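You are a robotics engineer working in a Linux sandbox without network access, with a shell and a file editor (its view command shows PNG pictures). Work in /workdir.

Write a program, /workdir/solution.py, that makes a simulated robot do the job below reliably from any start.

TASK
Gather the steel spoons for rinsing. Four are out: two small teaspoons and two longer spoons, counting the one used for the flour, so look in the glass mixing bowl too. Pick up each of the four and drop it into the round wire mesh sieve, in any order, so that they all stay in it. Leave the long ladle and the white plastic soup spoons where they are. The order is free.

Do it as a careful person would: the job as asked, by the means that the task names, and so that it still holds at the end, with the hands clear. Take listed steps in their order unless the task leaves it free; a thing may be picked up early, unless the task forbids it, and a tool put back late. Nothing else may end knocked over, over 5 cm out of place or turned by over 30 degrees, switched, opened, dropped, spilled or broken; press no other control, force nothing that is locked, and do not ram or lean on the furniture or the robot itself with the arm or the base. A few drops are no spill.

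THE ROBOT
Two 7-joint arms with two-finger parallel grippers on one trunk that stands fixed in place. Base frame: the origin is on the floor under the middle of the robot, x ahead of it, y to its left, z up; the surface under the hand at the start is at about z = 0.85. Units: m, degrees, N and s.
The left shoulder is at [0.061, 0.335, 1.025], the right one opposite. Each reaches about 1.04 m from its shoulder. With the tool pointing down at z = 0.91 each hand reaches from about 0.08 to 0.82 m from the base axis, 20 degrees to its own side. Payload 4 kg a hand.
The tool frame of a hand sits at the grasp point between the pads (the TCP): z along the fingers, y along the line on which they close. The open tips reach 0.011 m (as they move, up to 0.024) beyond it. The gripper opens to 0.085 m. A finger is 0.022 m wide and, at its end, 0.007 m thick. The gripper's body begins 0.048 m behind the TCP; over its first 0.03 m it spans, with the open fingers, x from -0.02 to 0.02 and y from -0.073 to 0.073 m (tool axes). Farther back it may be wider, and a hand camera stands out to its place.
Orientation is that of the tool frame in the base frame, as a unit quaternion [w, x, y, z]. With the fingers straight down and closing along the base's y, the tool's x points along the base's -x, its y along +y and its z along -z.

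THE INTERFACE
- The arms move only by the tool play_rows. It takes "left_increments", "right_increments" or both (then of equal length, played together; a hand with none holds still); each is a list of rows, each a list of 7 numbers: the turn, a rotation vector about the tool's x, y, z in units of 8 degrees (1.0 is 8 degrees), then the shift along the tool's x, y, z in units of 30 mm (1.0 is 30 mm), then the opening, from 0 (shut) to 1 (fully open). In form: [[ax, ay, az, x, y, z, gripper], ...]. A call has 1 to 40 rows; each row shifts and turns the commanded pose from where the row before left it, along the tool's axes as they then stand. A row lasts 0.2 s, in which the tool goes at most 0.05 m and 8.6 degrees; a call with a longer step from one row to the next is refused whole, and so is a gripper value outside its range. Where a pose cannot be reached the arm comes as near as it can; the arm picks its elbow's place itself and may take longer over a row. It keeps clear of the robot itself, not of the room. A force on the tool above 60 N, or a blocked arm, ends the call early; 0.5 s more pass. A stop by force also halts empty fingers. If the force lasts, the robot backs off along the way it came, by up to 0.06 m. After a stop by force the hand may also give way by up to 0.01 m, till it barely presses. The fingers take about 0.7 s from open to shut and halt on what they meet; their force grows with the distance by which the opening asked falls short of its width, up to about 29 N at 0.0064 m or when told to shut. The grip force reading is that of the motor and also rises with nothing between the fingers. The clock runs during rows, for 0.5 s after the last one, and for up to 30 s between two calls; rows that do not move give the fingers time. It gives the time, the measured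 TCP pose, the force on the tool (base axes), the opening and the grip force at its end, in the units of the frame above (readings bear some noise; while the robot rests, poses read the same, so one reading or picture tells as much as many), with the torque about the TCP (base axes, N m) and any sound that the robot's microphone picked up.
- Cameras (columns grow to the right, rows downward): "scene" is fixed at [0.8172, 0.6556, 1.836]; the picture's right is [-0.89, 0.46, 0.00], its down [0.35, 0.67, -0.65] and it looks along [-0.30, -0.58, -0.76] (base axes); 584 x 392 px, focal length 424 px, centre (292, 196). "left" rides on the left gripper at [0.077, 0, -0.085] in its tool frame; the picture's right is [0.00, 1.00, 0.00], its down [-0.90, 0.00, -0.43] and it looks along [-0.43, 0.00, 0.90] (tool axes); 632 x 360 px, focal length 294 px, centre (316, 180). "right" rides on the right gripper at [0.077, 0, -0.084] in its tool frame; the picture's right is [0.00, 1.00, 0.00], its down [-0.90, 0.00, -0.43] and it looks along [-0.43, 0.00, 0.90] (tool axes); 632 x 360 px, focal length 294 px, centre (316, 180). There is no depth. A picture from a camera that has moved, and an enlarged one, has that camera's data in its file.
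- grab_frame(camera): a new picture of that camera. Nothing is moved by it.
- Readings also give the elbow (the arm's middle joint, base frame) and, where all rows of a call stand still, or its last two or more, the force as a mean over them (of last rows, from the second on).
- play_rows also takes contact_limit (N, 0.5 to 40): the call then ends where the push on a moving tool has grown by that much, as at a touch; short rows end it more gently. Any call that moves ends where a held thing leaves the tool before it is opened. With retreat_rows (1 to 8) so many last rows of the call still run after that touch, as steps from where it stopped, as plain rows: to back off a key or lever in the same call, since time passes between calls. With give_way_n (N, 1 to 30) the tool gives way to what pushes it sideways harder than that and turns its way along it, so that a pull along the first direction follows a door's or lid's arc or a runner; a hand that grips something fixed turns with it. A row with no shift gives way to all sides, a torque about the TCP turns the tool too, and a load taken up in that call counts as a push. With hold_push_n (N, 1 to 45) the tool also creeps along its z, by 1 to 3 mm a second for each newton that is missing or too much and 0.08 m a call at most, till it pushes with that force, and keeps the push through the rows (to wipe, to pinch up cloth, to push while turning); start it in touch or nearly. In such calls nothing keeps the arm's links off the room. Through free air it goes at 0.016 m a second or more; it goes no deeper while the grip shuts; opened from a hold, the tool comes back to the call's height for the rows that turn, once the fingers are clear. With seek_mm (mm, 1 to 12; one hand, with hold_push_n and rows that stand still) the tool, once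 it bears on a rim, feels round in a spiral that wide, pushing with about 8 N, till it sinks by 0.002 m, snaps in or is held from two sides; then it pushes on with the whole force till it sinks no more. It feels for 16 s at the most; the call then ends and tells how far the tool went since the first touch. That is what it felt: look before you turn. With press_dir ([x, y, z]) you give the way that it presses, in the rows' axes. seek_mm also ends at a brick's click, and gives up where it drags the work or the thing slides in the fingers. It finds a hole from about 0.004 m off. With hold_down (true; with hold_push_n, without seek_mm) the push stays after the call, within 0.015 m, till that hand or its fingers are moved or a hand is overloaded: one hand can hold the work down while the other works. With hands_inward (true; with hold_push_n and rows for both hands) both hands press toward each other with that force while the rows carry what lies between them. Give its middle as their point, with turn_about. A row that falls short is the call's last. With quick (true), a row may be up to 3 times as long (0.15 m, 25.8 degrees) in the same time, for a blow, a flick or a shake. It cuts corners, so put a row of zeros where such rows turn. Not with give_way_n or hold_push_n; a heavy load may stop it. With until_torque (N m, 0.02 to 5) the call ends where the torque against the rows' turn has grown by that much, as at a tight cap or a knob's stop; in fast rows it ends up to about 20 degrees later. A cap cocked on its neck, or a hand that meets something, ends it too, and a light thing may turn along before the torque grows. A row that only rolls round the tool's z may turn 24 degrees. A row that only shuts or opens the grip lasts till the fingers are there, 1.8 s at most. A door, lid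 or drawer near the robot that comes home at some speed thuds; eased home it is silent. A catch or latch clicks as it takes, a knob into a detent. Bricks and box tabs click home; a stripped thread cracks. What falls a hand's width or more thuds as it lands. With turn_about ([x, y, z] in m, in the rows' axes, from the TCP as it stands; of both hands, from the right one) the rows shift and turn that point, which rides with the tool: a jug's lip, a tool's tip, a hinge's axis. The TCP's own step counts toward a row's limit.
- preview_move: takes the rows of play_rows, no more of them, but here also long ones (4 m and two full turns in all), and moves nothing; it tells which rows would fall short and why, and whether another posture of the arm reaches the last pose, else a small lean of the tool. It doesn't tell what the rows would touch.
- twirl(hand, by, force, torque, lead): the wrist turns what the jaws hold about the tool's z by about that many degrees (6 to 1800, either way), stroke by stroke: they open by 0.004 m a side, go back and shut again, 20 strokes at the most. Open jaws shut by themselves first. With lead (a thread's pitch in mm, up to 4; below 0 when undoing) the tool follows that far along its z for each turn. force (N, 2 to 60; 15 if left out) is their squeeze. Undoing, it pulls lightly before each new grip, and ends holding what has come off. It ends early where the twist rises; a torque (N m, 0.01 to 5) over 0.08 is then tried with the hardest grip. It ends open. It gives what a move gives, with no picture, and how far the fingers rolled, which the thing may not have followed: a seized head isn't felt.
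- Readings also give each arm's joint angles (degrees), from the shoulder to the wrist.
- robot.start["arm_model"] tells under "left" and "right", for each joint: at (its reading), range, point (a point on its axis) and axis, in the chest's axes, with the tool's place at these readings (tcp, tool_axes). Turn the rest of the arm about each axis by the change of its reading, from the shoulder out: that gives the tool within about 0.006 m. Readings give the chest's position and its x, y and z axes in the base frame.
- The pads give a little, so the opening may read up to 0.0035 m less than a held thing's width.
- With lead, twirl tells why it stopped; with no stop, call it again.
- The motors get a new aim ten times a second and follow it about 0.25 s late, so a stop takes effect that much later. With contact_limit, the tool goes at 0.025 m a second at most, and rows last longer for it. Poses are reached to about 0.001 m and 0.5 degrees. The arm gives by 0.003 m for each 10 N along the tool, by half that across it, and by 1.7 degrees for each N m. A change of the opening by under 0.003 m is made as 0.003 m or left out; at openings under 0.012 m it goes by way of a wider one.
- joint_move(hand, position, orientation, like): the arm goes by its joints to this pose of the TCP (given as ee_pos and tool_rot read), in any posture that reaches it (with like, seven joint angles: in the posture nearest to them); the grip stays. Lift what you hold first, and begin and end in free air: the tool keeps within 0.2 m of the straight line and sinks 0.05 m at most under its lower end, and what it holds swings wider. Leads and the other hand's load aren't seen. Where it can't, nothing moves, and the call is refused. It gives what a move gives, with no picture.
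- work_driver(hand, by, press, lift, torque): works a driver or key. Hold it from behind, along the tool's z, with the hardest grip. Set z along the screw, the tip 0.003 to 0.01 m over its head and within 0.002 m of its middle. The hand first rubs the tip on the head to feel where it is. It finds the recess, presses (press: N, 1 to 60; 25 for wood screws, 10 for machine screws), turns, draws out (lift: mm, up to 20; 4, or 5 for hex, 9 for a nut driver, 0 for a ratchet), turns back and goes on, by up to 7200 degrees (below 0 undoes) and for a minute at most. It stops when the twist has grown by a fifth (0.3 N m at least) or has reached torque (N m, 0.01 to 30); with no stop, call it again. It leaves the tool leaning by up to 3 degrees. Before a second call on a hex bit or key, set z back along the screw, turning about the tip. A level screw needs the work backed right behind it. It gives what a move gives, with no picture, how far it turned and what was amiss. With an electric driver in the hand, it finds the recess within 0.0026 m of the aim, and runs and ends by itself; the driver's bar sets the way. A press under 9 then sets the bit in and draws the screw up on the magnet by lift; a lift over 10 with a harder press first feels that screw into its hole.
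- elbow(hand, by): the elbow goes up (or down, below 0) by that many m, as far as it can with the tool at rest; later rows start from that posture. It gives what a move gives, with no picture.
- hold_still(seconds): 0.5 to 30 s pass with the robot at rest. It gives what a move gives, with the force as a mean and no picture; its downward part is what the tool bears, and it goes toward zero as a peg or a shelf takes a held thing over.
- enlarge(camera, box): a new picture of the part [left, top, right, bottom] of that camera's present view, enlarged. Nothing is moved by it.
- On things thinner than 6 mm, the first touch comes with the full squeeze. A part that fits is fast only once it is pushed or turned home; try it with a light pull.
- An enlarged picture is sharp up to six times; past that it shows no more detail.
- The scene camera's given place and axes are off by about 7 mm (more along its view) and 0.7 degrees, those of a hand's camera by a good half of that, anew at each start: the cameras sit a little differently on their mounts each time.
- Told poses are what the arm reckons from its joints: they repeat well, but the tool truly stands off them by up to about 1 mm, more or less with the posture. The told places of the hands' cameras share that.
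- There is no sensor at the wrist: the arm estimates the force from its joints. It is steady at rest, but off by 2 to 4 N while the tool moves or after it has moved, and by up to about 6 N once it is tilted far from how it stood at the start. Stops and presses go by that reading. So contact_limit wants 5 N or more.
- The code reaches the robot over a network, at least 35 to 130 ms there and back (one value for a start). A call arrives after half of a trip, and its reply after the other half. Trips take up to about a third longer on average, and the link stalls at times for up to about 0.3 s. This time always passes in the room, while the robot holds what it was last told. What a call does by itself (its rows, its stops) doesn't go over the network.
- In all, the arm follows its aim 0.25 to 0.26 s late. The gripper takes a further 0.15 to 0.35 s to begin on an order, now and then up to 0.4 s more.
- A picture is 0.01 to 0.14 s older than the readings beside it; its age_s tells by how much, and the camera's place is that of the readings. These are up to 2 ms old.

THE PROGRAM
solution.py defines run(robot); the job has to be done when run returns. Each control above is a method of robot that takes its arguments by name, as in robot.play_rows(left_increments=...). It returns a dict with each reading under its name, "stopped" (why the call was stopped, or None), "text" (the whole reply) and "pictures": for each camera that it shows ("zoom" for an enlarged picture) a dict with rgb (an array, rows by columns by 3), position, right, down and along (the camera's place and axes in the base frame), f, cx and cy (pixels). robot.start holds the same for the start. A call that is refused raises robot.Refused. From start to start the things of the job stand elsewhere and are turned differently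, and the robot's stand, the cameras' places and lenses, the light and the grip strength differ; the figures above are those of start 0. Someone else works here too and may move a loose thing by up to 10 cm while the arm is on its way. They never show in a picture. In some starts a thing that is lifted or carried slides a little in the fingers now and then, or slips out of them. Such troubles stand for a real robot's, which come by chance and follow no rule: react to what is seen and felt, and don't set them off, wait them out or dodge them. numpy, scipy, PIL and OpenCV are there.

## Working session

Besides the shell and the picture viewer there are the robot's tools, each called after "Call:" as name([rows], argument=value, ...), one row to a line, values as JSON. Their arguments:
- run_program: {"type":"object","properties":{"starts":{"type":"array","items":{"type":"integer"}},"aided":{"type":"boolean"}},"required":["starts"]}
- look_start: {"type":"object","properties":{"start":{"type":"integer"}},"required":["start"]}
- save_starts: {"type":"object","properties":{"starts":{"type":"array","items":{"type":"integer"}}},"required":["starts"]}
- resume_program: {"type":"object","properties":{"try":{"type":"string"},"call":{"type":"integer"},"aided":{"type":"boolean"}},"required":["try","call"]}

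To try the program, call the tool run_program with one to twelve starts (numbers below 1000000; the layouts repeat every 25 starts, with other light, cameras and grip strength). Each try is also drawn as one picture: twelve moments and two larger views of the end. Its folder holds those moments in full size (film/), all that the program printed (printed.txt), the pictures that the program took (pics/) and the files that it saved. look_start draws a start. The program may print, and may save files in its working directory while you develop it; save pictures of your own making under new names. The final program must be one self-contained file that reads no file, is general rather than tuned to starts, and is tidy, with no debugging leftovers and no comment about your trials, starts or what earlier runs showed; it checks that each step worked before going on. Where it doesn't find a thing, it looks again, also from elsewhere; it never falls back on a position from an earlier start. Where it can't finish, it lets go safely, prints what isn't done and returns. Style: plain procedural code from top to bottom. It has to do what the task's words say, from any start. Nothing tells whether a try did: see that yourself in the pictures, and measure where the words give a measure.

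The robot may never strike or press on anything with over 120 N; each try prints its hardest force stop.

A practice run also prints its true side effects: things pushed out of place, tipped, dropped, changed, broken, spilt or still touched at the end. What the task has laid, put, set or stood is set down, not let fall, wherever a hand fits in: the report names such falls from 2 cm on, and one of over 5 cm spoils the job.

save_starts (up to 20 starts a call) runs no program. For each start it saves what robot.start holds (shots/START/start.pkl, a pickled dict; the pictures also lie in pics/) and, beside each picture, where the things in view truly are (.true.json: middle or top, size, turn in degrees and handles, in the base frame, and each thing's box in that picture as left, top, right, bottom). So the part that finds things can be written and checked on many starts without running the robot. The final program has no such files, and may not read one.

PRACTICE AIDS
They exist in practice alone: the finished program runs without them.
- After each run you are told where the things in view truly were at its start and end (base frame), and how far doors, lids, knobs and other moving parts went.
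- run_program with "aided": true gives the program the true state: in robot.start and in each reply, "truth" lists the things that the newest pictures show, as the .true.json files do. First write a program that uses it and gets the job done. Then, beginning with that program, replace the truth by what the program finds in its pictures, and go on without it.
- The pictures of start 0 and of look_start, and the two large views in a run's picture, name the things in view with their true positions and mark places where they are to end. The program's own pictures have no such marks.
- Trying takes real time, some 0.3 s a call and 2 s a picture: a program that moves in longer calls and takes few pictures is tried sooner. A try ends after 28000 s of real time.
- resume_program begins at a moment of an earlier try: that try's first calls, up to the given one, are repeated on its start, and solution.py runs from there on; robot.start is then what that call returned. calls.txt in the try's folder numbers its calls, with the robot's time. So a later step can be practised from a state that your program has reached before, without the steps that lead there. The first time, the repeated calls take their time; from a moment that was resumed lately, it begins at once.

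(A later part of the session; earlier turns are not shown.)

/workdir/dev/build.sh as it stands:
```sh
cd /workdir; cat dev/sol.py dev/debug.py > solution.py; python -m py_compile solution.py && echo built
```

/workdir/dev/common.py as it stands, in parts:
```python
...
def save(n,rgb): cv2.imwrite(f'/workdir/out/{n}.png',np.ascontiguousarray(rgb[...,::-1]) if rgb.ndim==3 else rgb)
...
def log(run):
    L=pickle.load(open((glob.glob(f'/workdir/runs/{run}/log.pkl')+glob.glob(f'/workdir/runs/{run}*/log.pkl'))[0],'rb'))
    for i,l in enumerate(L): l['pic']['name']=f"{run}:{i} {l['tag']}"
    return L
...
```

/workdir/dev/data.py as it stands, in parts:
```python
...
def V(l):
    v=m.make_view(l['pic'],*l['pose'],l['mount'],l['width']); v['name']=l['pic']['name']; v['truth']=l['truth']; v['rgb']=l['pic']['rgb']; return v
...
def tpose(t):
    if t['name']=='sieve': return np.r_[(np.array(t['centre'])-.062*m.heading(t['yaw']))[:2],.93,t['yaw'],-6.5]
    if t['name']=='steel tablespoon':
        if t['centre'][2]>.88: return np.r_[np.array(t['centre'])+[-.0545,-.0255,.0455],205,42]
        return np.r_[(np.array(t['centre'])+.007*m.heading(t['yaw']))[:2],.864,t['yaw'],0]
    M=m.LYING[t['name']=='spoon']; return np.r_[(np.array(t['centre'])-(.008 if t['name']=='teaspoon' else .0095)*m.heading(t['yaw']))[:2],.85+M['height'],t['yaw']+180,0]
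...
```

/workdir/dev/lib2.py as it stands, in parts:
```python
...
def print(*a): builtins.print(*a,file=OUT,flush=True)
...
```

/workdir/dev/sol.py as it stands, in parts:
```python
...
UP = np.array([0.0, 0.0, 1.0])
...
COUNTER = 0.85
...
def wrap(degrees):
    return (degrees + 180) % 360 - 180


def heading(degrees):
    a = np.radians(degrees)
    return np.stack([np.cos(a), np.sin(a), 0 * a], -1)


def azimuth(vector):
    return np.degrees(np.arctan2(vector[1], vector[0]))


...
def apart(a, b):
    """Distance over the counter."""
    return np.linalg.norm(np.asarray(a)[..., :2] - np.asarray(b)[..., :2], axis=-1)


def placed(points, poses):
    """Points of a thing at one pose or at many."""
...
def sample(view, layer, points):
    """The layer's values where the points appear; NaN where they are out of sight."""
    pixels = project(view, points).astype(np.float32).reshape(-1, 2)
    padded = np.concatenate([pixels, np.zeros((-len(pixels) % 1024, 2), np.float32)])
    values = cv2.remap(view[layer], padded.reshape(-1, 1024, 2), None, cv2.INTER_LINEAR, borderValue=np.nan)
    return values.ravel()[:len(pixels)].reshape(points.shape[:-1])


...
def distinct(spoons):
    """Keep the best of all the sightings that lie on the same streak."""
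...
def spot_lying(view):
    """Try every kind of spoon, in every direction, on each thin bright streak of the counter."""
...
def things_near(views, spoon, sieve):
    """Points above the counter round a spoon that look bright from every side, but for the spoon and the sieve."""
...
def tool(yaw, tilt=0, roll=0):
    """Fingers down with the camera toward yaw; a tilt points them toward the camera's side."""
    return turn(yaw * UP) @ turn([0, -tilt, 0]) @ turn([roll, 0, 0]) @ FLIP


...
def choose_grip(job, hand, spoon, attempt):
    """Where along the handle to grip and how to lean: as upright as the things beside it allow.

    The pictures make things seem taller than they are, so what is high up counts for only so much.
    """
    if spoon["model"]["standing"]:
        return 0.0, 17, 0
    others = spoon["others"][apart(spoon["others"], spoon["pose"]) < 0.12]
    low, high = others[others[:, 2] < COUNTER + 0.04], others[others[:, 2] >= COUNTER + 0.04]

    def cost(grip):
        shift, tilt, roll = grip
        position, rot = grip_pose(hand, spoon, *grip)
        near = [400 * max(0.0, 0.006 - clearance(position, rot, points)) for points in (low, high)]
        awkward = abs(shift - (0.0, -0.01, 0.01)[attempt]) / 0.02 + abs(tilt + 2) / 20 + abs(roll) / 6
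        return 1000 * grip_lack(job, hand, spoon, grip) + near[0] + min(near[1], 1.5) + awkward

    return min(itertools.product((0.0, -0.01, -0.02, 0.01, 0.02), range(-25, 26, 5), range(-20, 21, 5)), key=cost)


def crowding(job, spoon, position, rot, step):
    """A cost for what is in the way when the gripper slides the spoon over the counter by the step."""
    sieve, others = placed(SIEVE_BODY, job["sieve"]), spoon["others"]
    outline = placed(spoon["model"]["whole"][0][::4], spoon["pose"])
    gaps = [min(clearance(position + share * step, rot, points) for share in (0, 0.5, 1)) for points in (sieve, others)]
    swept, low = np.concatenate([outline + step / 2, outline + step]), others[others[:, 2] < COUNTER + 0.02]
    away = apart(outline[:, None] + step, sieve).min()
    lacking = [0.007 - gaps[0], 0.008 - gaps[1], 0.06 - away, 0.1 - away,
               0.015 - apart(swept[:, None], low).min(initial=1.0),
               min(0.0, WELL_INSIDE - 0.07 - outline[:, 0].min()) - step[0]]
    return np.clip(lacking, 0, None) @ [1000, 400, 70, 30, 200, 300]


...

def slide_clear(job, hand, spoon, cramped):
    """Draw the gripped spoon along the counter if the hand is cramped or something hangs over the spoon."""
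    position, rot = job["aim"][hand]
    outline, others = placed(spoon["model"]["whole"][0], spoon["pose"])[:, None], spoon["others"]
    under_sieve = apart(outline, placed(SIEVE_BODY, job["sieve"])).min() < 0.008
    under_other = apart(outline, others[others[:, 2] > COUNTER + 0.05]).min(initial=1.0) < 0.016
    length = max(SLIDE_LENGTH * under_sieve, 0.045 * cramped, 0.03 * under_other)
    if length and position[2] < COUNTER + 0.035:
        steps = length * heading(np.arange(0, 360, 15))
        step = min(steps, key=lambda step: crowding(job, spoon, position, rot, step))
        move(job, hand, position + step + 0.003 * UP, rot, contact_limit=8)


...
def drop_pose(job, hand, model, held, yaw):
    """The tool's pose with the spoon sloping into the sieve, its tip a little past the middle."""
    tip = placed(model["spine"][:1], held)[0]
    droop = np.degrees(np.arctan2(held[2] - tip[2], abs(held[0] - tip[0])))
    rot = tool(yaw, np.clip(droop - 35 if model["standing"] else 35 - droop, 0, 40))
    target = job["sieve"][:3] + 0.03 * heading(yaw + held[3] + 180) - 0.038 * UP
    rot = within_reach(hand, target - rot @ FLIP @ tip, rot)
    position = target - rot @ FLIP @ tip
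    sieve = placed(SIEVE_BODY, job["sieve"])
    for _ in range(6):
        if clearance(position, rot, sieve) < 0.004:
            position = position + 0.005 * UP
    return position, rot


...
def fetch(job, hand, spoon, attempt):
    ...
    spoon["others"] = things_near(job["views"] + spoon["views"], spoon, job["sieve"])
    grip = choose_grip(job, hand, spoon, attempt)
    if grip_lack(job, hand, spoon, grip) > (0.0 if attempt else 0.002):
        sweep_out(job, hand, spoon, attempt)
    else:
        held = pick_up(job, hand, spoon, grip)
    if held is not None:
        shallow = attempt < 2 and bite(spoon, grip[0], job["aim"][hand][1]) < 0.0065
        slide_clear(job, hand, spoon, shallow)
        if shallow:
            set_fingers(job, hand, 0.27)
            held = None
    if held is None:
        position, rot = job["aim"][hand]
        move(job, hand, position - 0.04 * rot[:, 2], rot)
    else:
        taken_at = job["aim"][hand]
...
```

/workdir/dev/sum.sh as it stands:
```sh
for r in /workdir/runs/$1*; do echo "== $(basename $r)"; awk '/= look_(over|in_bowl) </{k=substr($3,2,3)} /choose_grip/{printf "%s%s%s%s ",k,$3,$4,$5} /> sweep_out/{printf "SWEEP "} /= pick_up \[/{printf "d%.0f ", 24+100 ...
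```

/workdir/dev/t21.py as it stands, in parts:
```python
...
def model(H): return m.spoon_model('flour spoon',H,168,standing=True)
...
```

View /workdir/runs/024_start134/film.png

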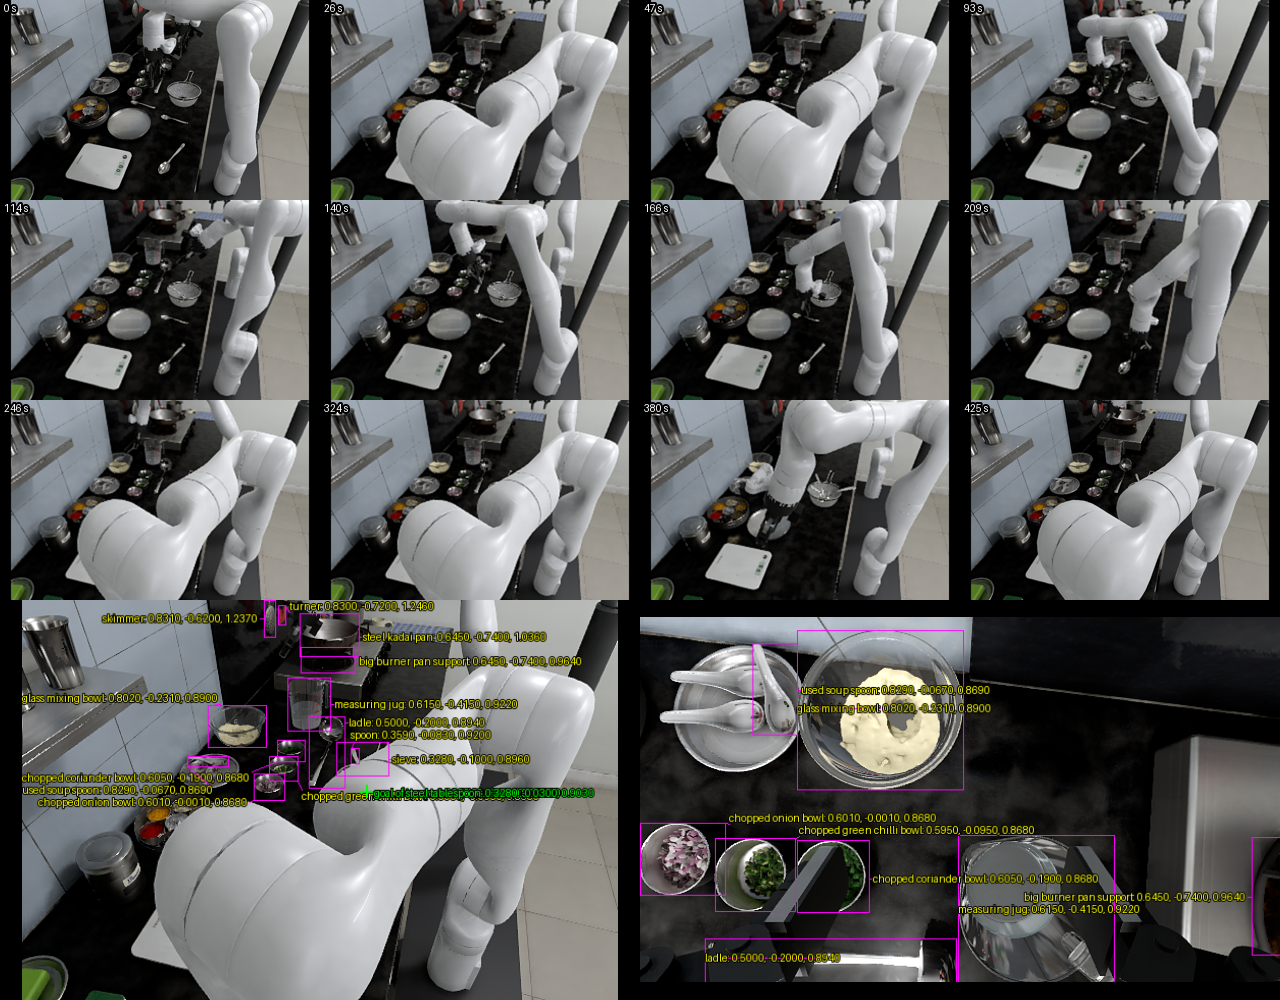

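```bash
cd /workdir; grep -A14 -m1 "choose_grip" runs/024_start134/trace.txt | cut -c1-130; cat dev/data.py | head -40; cat > dev/t53.py <<'E'
from data import *
from sol import *
import sys
run,idx=sys.argv[1],int(sys.argv[2])
L=log(run); views=[]
for i,l in enumerate(L[:idx]):
    if l['tag']=='survey':
        views=(views if i and L[i-1]['tag']=='survey' else [])+[V(l)]
        S=([tpose(t) for t in l['truth'] if t['name']=='sieve'] or [S if i else None])[0]
v=V(L[idx]); f=distinct([s for s in spot_lying(v) if s['mark']>.6]); s=min(f,key=lambda s:apart(s['pose'],L[idx+1]['pose'][0]))
O=things_near(views+[v],s,S); print(len(O))
img=np.zeros((800,800,3),np.uint8); c=s['pose']
px=lambda p:(int(400-(p[1]-c[1])*2000),int(400-(p[0]-c[0])*2000))
for p in O[np.argsort(O[:,2])]:
    h=(p[2]-.85)/.1; cv2.circle(img,px(p),4,(int(255*h),int(255*(1-abs(2*h-1))),int(255*(1-h))),-1)
for p in placed(s['model']['whole'][0],s['pose']): cv2.circle(img,px(p),2,(255,255,255),-1)
for t in L[idx]['truth']: cv2.putText(img,t['name'][:14],px(t['centre']),0,.45,(255,255,255))
n=np.isfinite(np.array([sample(w,'peak',O) for w in views+[v]])).sum(0)
out=placed(s['model']['whole'][0],s['pose'])[:,None]; near=(apart(out,O).min(0)<.016)&(O[:,2]>.9)
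print(np.round(O[near],3).tolist(),n[near])
pic=cv2.resize(np.asarray(L[idx]['pic']['rgb']),None,fx=800/632,fy=800/632)
cv2.imwrite('/workdir/out/a.png',np.concatenate([img,pic[:,:800]])[:,:,::-1])
E
cd dev; python3 t53.py 024_start134 10
```

```text
  = choose_grip (0.000, 5, 0)
> pick_up
    l set_fingers 0.270  w 0.0228 t 92.2  
    l move [0.5332 0.0600 0.9760] -180 w 0.0228 t 93.4  
    look 11 tea[0.34, 0.12, 0.857]0/0 sie[0.33, -0.1, 0.896]-90/0 tea[0.53, 0.06, 0.857]0/0 spo[0.293, 0.338, 0.859]71/0 ste[0.768
  = refit <teaspoon [0.5221 0.0592 0.8593 180.8 0.0] 0.96>
    l move [0.5262 0.0593 0.9063] -179 w 0.0228 t 94.6  
    look 12 tea[0.34, 0.12, 0.857]0/0 sie[0.33, -0.1, 0.896]-90/0 tea[0.53, 0.06, 0.857]0/0 spo[0.293, 0.338, 0.859]71/0 ste[0.768
  = refit <teaspoon [0.5223 0.0595 0.8593 179.5 0.0] 0.93>
    l move [0.5238 0.0594 0.8764] 180 w 0.0228 t 96.6  
    l set_fingers 0.000  w 0.0072 t 97.8  
  = pick_up [0.0000 0.0000 -0.0171 0.0 -5.0]
> slide_clear
    l move [0.5026 0.0382 0.8794] 180 w 0.0072 t 100.0  
  = slide_clear None
import sys; sys.path.insert(0,'/workdir/dev')
from common import *
import sol as m, time
from sol import wrap
RUNS=[os.path.basename(d) for d in sorted(glob.glob('/workdir/runs/008_*'))]
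def V(l):
    v=m.make_view(l['pic'],*l['pose'],l['mount'],l['width']); v['name']=l['pic']['name']; v['truth']=l['truth']; v['rgb']=l['pic']['rgb']; return v
def draw(v,items,gain=.7):
    im=(255*(v['rgb']/255.)**gain).astype(np.uint8).copy()
    for pts,col,lab in items:
        uv=m.project(v,pts)
        for u,w in uv:
            if 0<=u<630 and 0<=w<358: im[int(round(w)):int(round(w))+2,int(round(u)):int(round(u))+2]=col
        if lab: cv2.putText(im,lab,tuple(int(a) for a in np.clip(uv.mean(0)+[8,0],10,[590,350])),0,.45,col,1)
    return dict(rgb=im,name=v.get('name',''))
def tpose(t):
    if t['name']=='sieve': return np.r_[(np.array(t['centre'])-.062*m.heading(t['yaw']))[:2],.93,t['yaw'],-6.5]
    if t['name']=='steel tablespoon':
        if t['centre'][2]>.88: return np.r_[np.array(t['centre'])+[-.0545,-.0255,.0455],205,42]
        return np.r_[(np.array(t['centre'])+.007*m.heading(t['yaw']))[:2],.864,t['yaw'],0]
    M=m.LYING[t['name']=='spoon']; return np.r_[(np.array(t['centre'])-(.008 if t['name']=='teaspoon' else .0095)*m.heading(t['yaw']))[:2],.85+M['height'],t['yaw']+180,0]
def tmodel(t): return {'teaspoon':m.LYING[0],'spoon':m.LYING[1],'steel tablespoon':m.STANDING if t['centre'][2]>.88 else m.LYING[2]}[t['name']]
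SP=('teaspoon','spoon','steel tablespoon')
def r2(x): return round(float(x),2)
14205
[[0.578, 0.03, 0.908]] [5]
```

View /workdir/out/a.png

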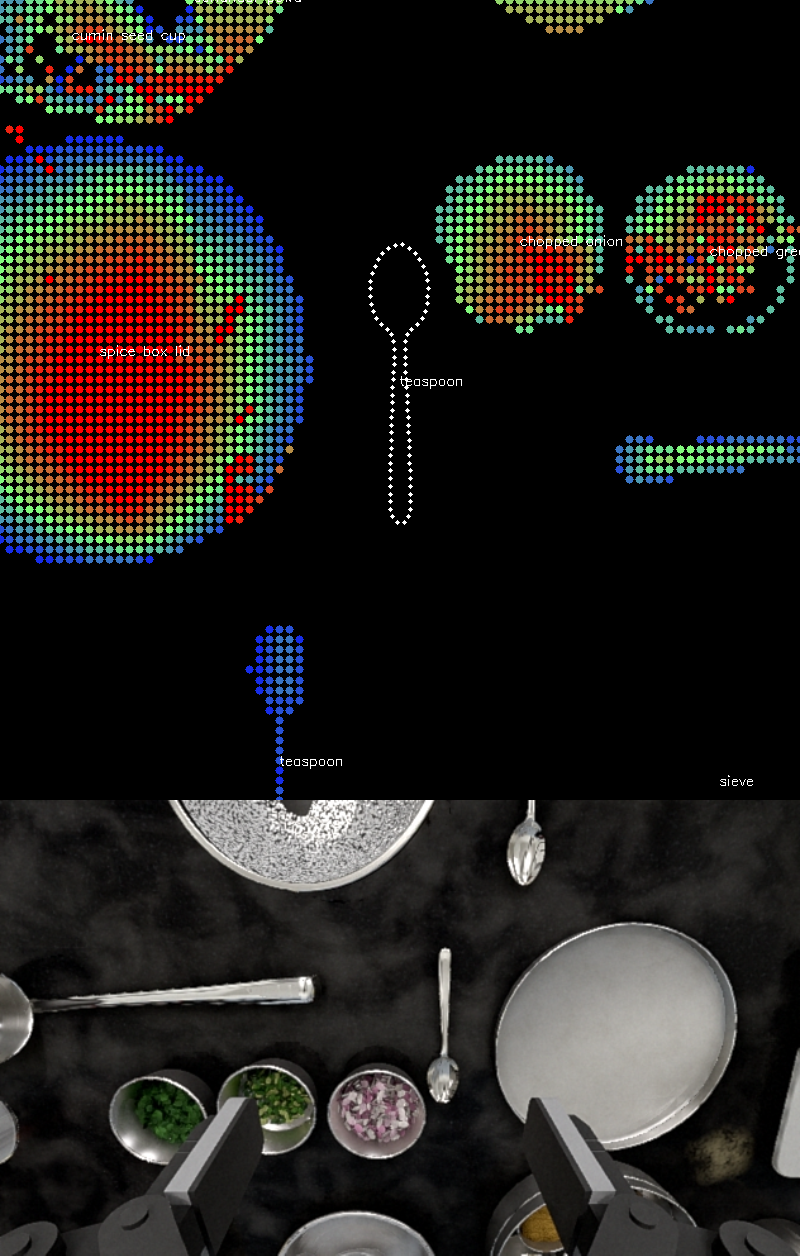

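```bash
cd /workdir; ls runs | tr '\n' ' ' | cut -c1-1500 | tail -c 700; echo; cat > dev/t54.py <<'E'
from data import *
from sol import *
import sys
for run in sys.argv[1:]:
  for d in sorted(glob.glob(f'/workdir/runs/{run}*')):
    L=log(os.path.basename(d)); row=[]; views=[]; S=None
    for i,l in enumerate(L):
        if l['tag']=='survey':
            views=(views if i and L[i-1]['tag']=='survey' else [])+[V(l)]
            S=([tpose(t) for t in l['truth'] if t['name']=='sieve'] or [S])[0]
        if l['tag']=='look_over' and i+2<len(L) and L[i+1]['tag'] in('pick_up','sweep_out'):
            v=V(l); f=distinct([s for s in spot_lying(v) if s['mark']>.6]); s=min(f,key=lambda s:apart(s['pose'],L[i+1]['pose'][0]))
            O=things_near(views+[v],s,S); out=placed(s['model']['whole'][0],s['pose'])[:,None]
            D=apart(out,O).min(0)
            row.append(f"{i}:"+'/'.join(str(int(((D<r)&(O[:,2]>.85+h)).sum())) for r,h in((.016,.05),(.022,.05),(.022,.065))))
    print(d[-12:],' '.join(row))
E
cd dev; python3 t54.py 018 023 024
```

```text
07_start11 007_start12 007_start15 007_start3 007_start5 007_start6 008_start1 008_start10 008_start11 008_start13 008_start14 008_start15 008_start16 008_start19 008_start23 008_start24 008_start4 008_start7 009_start2 009_start20 009_start24 010_start2 011_start24 012_start58 012_start59 012_start67 012_start68 012_start71 012_start72 012_start73 012_start74 013_start75 013_start76 013_start78 013_start80 013_start81 013_start83 014_start83 015_start83 016_start83 017_start75 018_start80 019_start75 020_start83 021_start75 022_start83 023_start100 023_start102 023_start105 023_start108 023_start114 023_start117 023_start119 023_start121 024_start127 024_start133 024_start134 024_start142 

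/018_start80 8:0/0/0
023_start100 10:2/21/3 13:0/0/0 21:22/80/32 29:0/0/0 34:0/0/0
023_start102 10:16/63/22 28:2/4/4
023_start105 10:0/1/0 18:0/0/0 26:5/5/3
023_start108 10:2/10/0 18:0/0/0 21:0/8/0 29:21/50/20
023_start114 10:24/82/40 22:0/0/0 30:5/18/18 33:46/133/106
023_start117 10:1/14/0 18:0/0/0 24:0/0/0 27:0/0/0
023_start119 10:6/27/5 18:10/49/10 26:0/0/0
023_start121 10:7/41/9 18:17/22/21 26:0/0/0
024_start127 10:20/77/34 13:0/3/3 21:0/0/0 29:0/0/0
024_start133 10:2/9/0 28:15/35/15 32:4/12/12
024_start134 10:1/19/0 18:0/0/0 21:0/0/0 24:3/10/10 32:19/35/29 57:0/0/0
024_start142 10:1/4/0 18:0/0/0 26:0/0/0
```

```bash
cd /workdir/dev; python3 t54.py 013 014 015 016 017 019 020 021 022 2>&1 | tail -15; sh sum.sh 022; sh sum.sh 020; sh sum.sh 021; python3 t53.py 023_start114 33
```

```text
/013_start75 6:10/44/17 12:3/24/7 20:0/0/0 42:0/0/0 46:1/12/6 54:3/20/2 81:3/14/2
/013_start76 6:18/78/32 9:0/0/0 17:0/0/0 23:32/101/39 27:9/46/36 32:0/0/0
/013_start78 6:1/26/11 12:0/0/0 16:0/0/0 22:9/67/49 32:0/0/0 62:1/1/1 70:0/0/0 75:0/0/0
/013_start80 30:0/0/0 35:0/0/0 39:0/1/0 45:61/199/110
/013_start81 6:25/84/35 9:0/0/0 13:0/0/0 21:2/2/2 29:0/0/0
Traceback (most recent call last):
  File "/workdir/dev/t54.py", line 12, in <module>
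    v=V(l); f=distinct([s for s in spot_lying(v) if s['mark']>.6]); s=min(f,key=lambda s:apart(s['pose'],L[i+1]['pose'][0]))
                                                                      ~~~^^^^^^^^^^^^^^^^^^^^^^^^^^^^^^^^^^^^^^^^^^^^^^^^^^^
ValueError: min() iterable argument is empty
== 022_start83
| survey tea(0.020,-25,-10) SWEEP no; tea(0.010,0,0) d8 ok; lon(0.000,0,0) d10 ok; | survey 
== 020_start83
| survey tea(0.020,-25,-10) nopick no; tea(0.020,-25,-15) nopick no; lon(0.000,0,0) d10 ok; | survey tea(0.020,-25,-20) nopick no; tea(0.010,-25,-20) nopick no; tea(0.020,-25,-10) nopick no; | survey tea(0.000,-25,-20) nopick no; tea(0.020,-25,-15) nopick no; tea(0.010,-25,-20) nopick no; | survey tea(0.010,-25,-20) nopick no; tea(0.010,-25,-20) nopick no; tea(0.010,-25,-20) nopick no; | survey tea(0.010,-25,-20) nopick no; tea(0.020,-25,-15) nopick no; refind tea(0.010,-25,-20) nopick no; | survey tea(0.010,-25,-20) nopick no; refind tea(0.010,-25,-20) nopick no; tea(0.000,-25,-20) nopick no; 
== 021_start75
| survey flo(-0.020,25,-20) SWEEP no; flo(0.010,0,0) d6 SLIDE ok; | survey 
15037
[[0.277, 0.379, 0.936], [0.277, 0.379, 0.95], [0.272, 0.384, 0.943], [0.272, 0.384, 0.95], [0.267, 0.389, 0.936], [0.267, 0.389, 0.943], [0.267, 0.389, 0.95], [0.262, 0.394, 0.908], [0.262, 0.394, 0.929], [0.262, 0.399, 0.901], [0.262, 0.399, 0.908], [0.262, 0.399, 0.929], [0.257, 0.409, 0.915], [0.257, 0.409, 0.922], [0.257, 0.409, 0.929], [0.257, 0.409, 0.936], [0.257, 0.409, 0.943], [0.257, 0.409, 0.95], [0.257, 0.414, 0.915], [0.257, 0.414, 0.922], [0.257, 0.414, 0.929], [0.257, 0.414, 0.936], [0.257, 0.414, 0.943], [0.257, 0.414, 0.95], [0.257, 0.419, 0.915], [0.257, 0.419, 0.922], [0.257, 0.419, 0.929], [0.257, 0.419, 0.936], [0.257, 0.419, 0.943], [0.257, 0.419, 0.95],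 [0.262, 0.429, 0.901], [0.262, 0.429, 0.908], [0.262, 0.429, 0.922], [0.262, 0.429, 0.929], [0.262, 0.429, 0.936], [0.262, 0.429, 0.943], [0.262, 0.429, 0.95], [0.267, 0.434, 0.908], [0.267, 0.434, 0.915], [0.267, 0.434, 0.936], [0.267, 0.434, 0.943], [0.267, 0.434, 0.95], [0.277, 0.439, 0.929], [0.277, 0.439, 0.936], [0.282, 0.439, 0.943], [0.287, 0.439, 0.95]] [4 3 3 3 3 3 3 4 4 4 4 3 4 3 3 3 3 3 3 3 3 3 3 3 3 3 3 3 3 3 3 3 3 3 3 3 3
 3 3 3 3 3 3 3 3 3]
```

View /workdir/out/a.png

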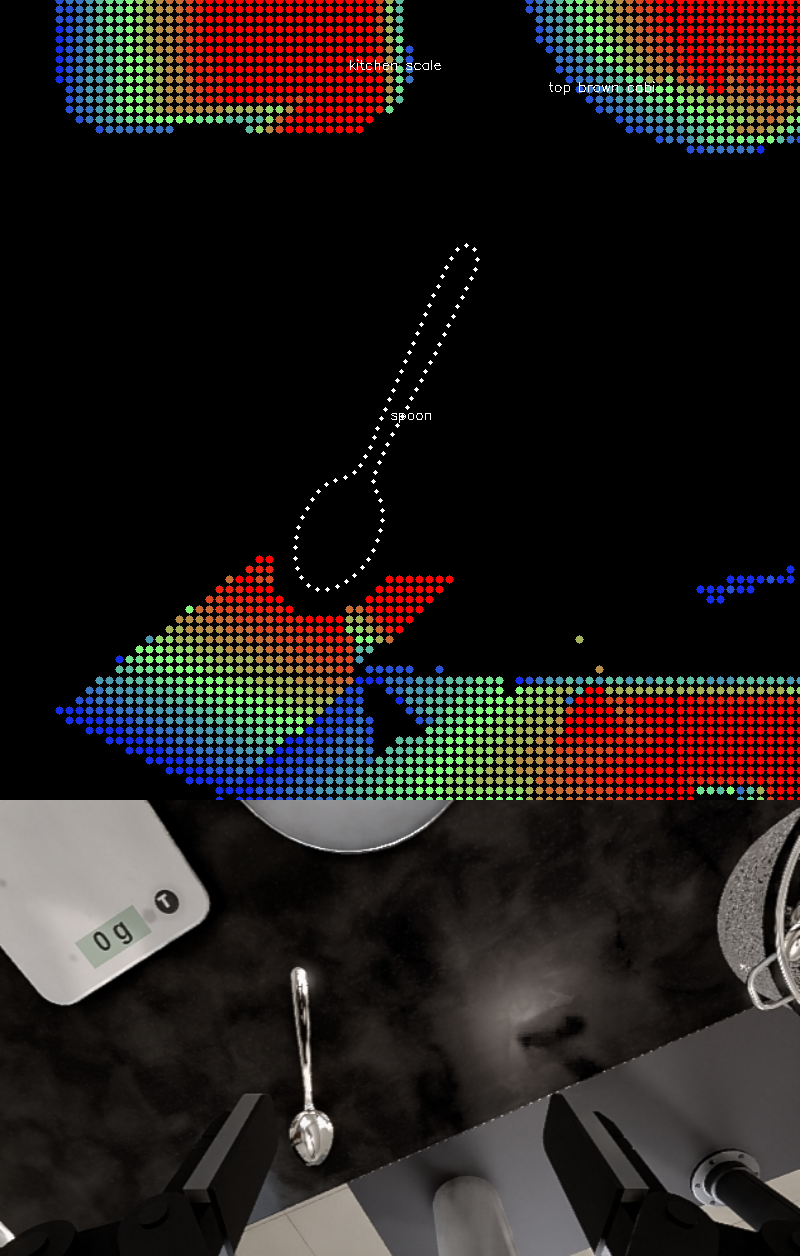

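```bash
cd /workdir; python3 - <<'E'
s=open('dev/sol.py').read()
def rep(a,b):
    global s
    assert s.count(a)==1,(s.count(a),a)
    s=s.replace(a,b)
rep('''others[others[:, 2] < COUNTER + 0.02]
''','''others[others[:, 2] < COUNTER + 0.04]
''')
rep('''def slide_clear(job, hand, spoon, cramped):
    """Draw the gripped spoon along the counter if the hand is cramped or something hangs over the spoon."""
''','''def slide_clear(job, hand, spoon, cramped, strayed):
    """Draw the gripped spoon along the counter if the hand is cramped, or if it has strayed under something."""
''')
rep('''    under_other = apart(outline, others[others[:, 2] > COUNTER + 0.05]).min(initial=1.0) < 0.016
''','''    under_other = strayed and apart(outline, others[others[:, 2] > COUNTER + 0.05]).min(initial=1.0) < 0.016
''')
rep('''slide_clear(job, hand, spoon, shallow)''','''slide_clear(job, hand, spoon, shallow, strayed=attempt + job["sweep"] > 0)''')
open('dev/sol.py','w').write(s)
E
cat > dev/t55.py <<'E'
from data import *
from sol import *
import sys
for run in sys.argv[1:]:
  for d in sorted(glob.glob(f'/workdir/runs/{run}*')):
    L=log(os.path.basename(d)); S=None; rel=None; last={}
    for i,l in enumerate(L):
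        for t in l['truth']:
            if t['name']=='sieve': S=tpose(t)
        for t in l['truth']:
            if t['name']=='steel tablespoon' and l['tag']=='lower_into_sieve': rel=t
            if t['name'] in('steel tablespoon','spoon'): last[t['name']]=t
    def f(t):
        c=np.array(t['centre']); rim=.93+np.sin(np.radians(S[4]))*((c-S[:3])@heading(S[3]))
        return f"r{1e3*apart(c,S):.0f} dz{1e3*(c[2]-rim):.0f} az{wrap(azimuth(c-S[:3])-S[3]):.0f} tilt{t['tilt']}"
    print(d[-3:],'release',f(rel),'| end',f(last['steel tablespoon']),'| long',f(last['spoon']))
E
cd dev; python3 t55.py 023 024; python3 - <<'E'
from data import *
L=log('023_start121'); idx=[i for i,l in enumerate(L) if l['tag']=='survey'][-4:]
L2=log('024_start134'); idx2=[i for i,l in enumerate(L2) if l['tag']=='survey'][-4:]
ims=[L[i]['pic']['rgb'] for i in idx[1:3]]+[L2[i]['pic']['rgb'] for i in idx2[1:3]]
cv2.imwrite('/workdir/out/a.png',np.concatenate([np.concatenate(ims[:2],1),np.concatenate(ims[2:],1)])[:,:,::-1])
E
```

```text
100 release r45 dz23 az109 tilt82 | end r28 dz-18 az81 tilt18 | long r42 dz-20 az95 tilt35
102 release r52 dz12 az-71 tilt27 | end r63 dz-8 az-73 tilt7 | long r48 dz-18 az39 tilt34
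105 release r48 dz16 az70 tilt20 | end r58 dz-12 az50 tilt18 | long r44 dz-20 az140 tilt38
108 release r52 dz14 az-79 tilt26 | end r66 dz-6 az-78 tilt8 | long r48 dz-17 az23 tilt33
114 release r51 dz16 az-75 tilt22 | end r66 dz-8 az-74 tilt2 | long r45 dz-20 az122 tilt40
117 release r45 dz10 az-80 tilt24 | end r54 dz-9 az-77 tilt6 | long r40 dz-22 az140 tilt39
119 release r48 dz15 az134 tilt20 | end r40 dz-18 az109 tilt26 | long r34 dz-21 az179 tilt39
121 release r56 dz13 az-86 tilt24 | end r67 dz-4 az-86 tilt12 | long r52 dz-18 az65 tilt39
127 release r49 dz14 az-76 tilt21 | end r63 dz-8 az-77 tilt14 | long r42 dz-19 az63 tilt35
133 release r52 dz16 az-80 tilt23 | end r63 dz-6 az-83 tilt15 | long r39 dz-20 az23 tilt33
134 release r70 dz-7 az-74 tilt17 | end r69 dz-6 az-73 tilt14 | long r55 dz-5 az35 tilt16
142 release r44 dz16 az-86 tilt21 | end r53 dz-11 az-88 tilt8 | long r45 dz-19 az28 tilt33
```

View /workdir/out/a.png

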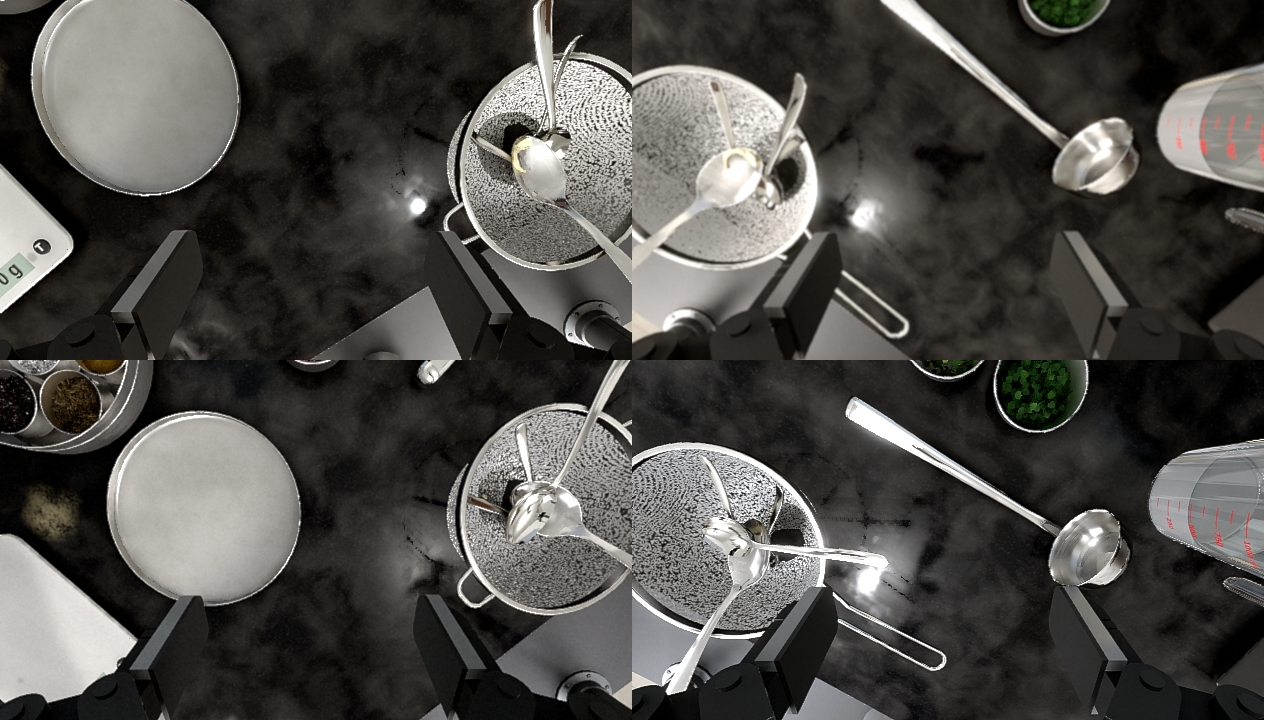

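```bash
cd /workdir; ls start0 start0/pics; grep -rl "goal" --include=*.json . 2>/dev/null | head -5; python3 - <<'E'
from PIL import Image
im=Image.open('/workdir/runs/024_start134/film.png'); print(im.size)
a=im.crop((300,740,620,830)).resize((1280,360),Image.LANCZOS)
b=Image.open('/workdir/start0/pics/000_right.png').convert('RGB'); b=b.resize((1280,int(b.height*1280/b.width)),Image.LANCZOS)
c=Image.new('RGB',(1280,360+b.height)); c.paste(a,(0,0)); c.paste(b,(0,360)); c.save('/workdir/out/a.png')
E
```

```text
start0:
pics

start0/pics:
000_left.json
000_left.png
000_right.json
000_right.png
000_scene.json
000_scene.png
(1280, 1000)
```

View /workdir/out/a.png

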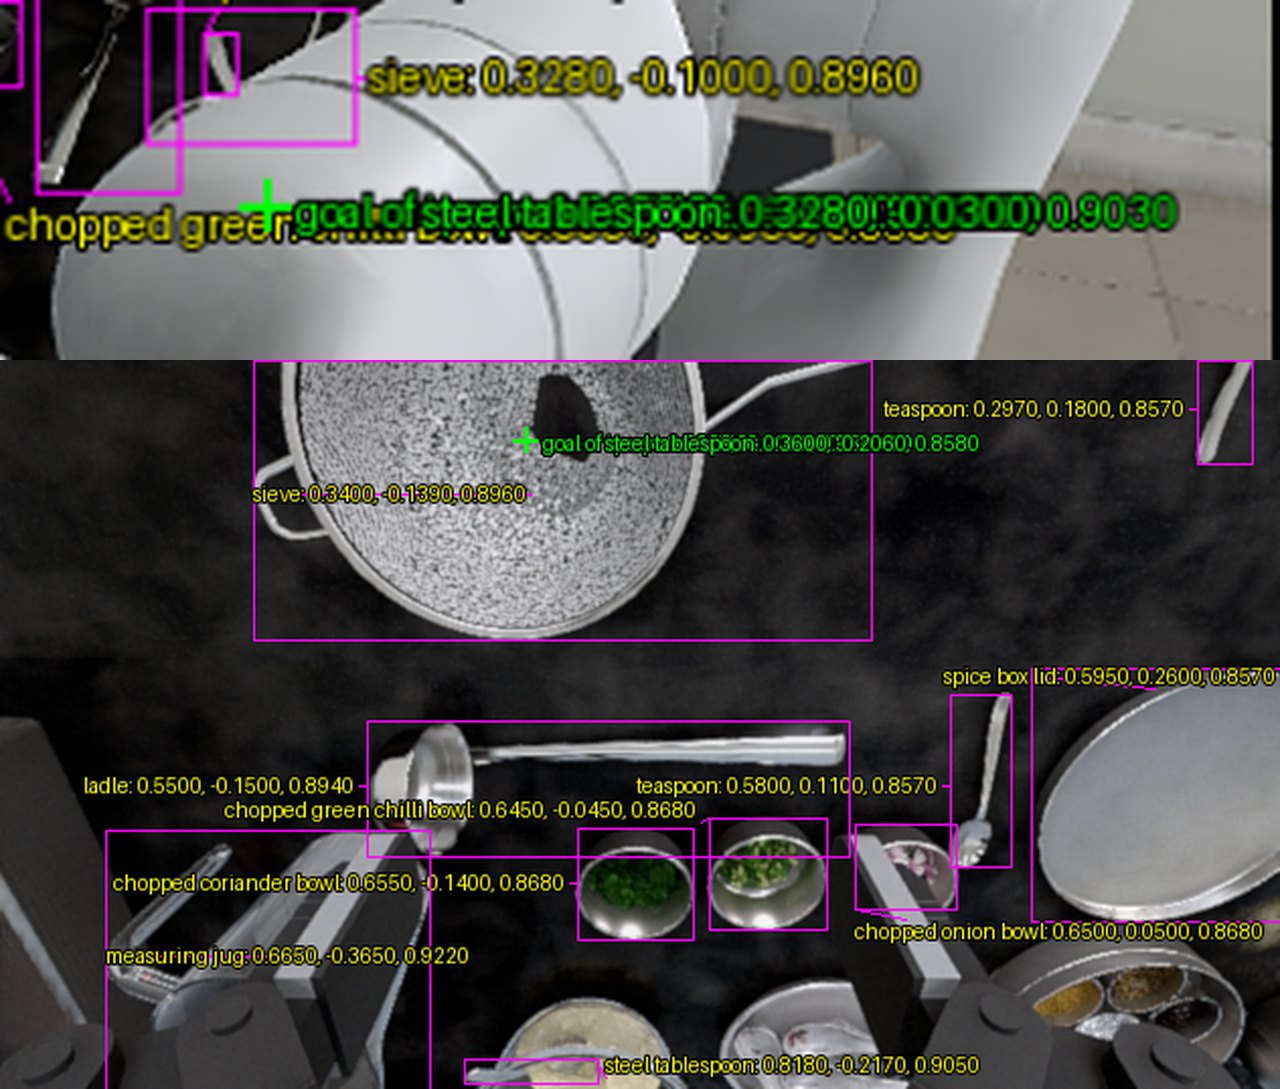

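```bash
cd /workdir; python3 - <<'E'
s=open('dev/sol.py').read()
def rep(a,b):
    global s
    assert s.count(a)==1,(s.count(a),a)
    s=s.replace(a,b)
rep('''    """The tool's pose with the spoon sloping into the sieve, its tip a little past the middle."""
    tip = placed(model["spine"][:1], held)[0]
    droop = np.degrees(np.arctan2(held[2] - tip[2], abs(held[0] - tip[0])))
    rot = tool(yaw, np.clip(droop - 35 if model["standing"] else 35 - droop, 0, 40))
    target = job["sieve"][:3] + 0.03 * heading(yaw + held[3] + 180) - 0.038 * UP
''','''    """The tool's pose with the spoon sloping into the sieve, its tip past the middle.

    Where other handles keep it from sliding down the far side, it is held flatter and farther in.
    """
    tip, way = placed(model["spine"][:1], held)[0], yaw + held[3] + 180
    blocked = any(abs(wrap(way - handle)) < 75 for handle in job["handles"])
    slope, past, depth = (22, 0.055, 0.02) if blocked else (35, 0.03, 0.038)
    droop = np.degrees(np.arctan2(held[2] - tip[2], abs(held[0] - tip[0])))
    rot = tool(yaw, np.clip(droop - slope if model["standing"] else slope - droop, 0, 40))
    target = job["sieve"][:3] + past * heading(way) - depth * UP
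''')
open('dev/sol.py','w').write(s)
E
sh dev/build.sh
```

```text
built
```

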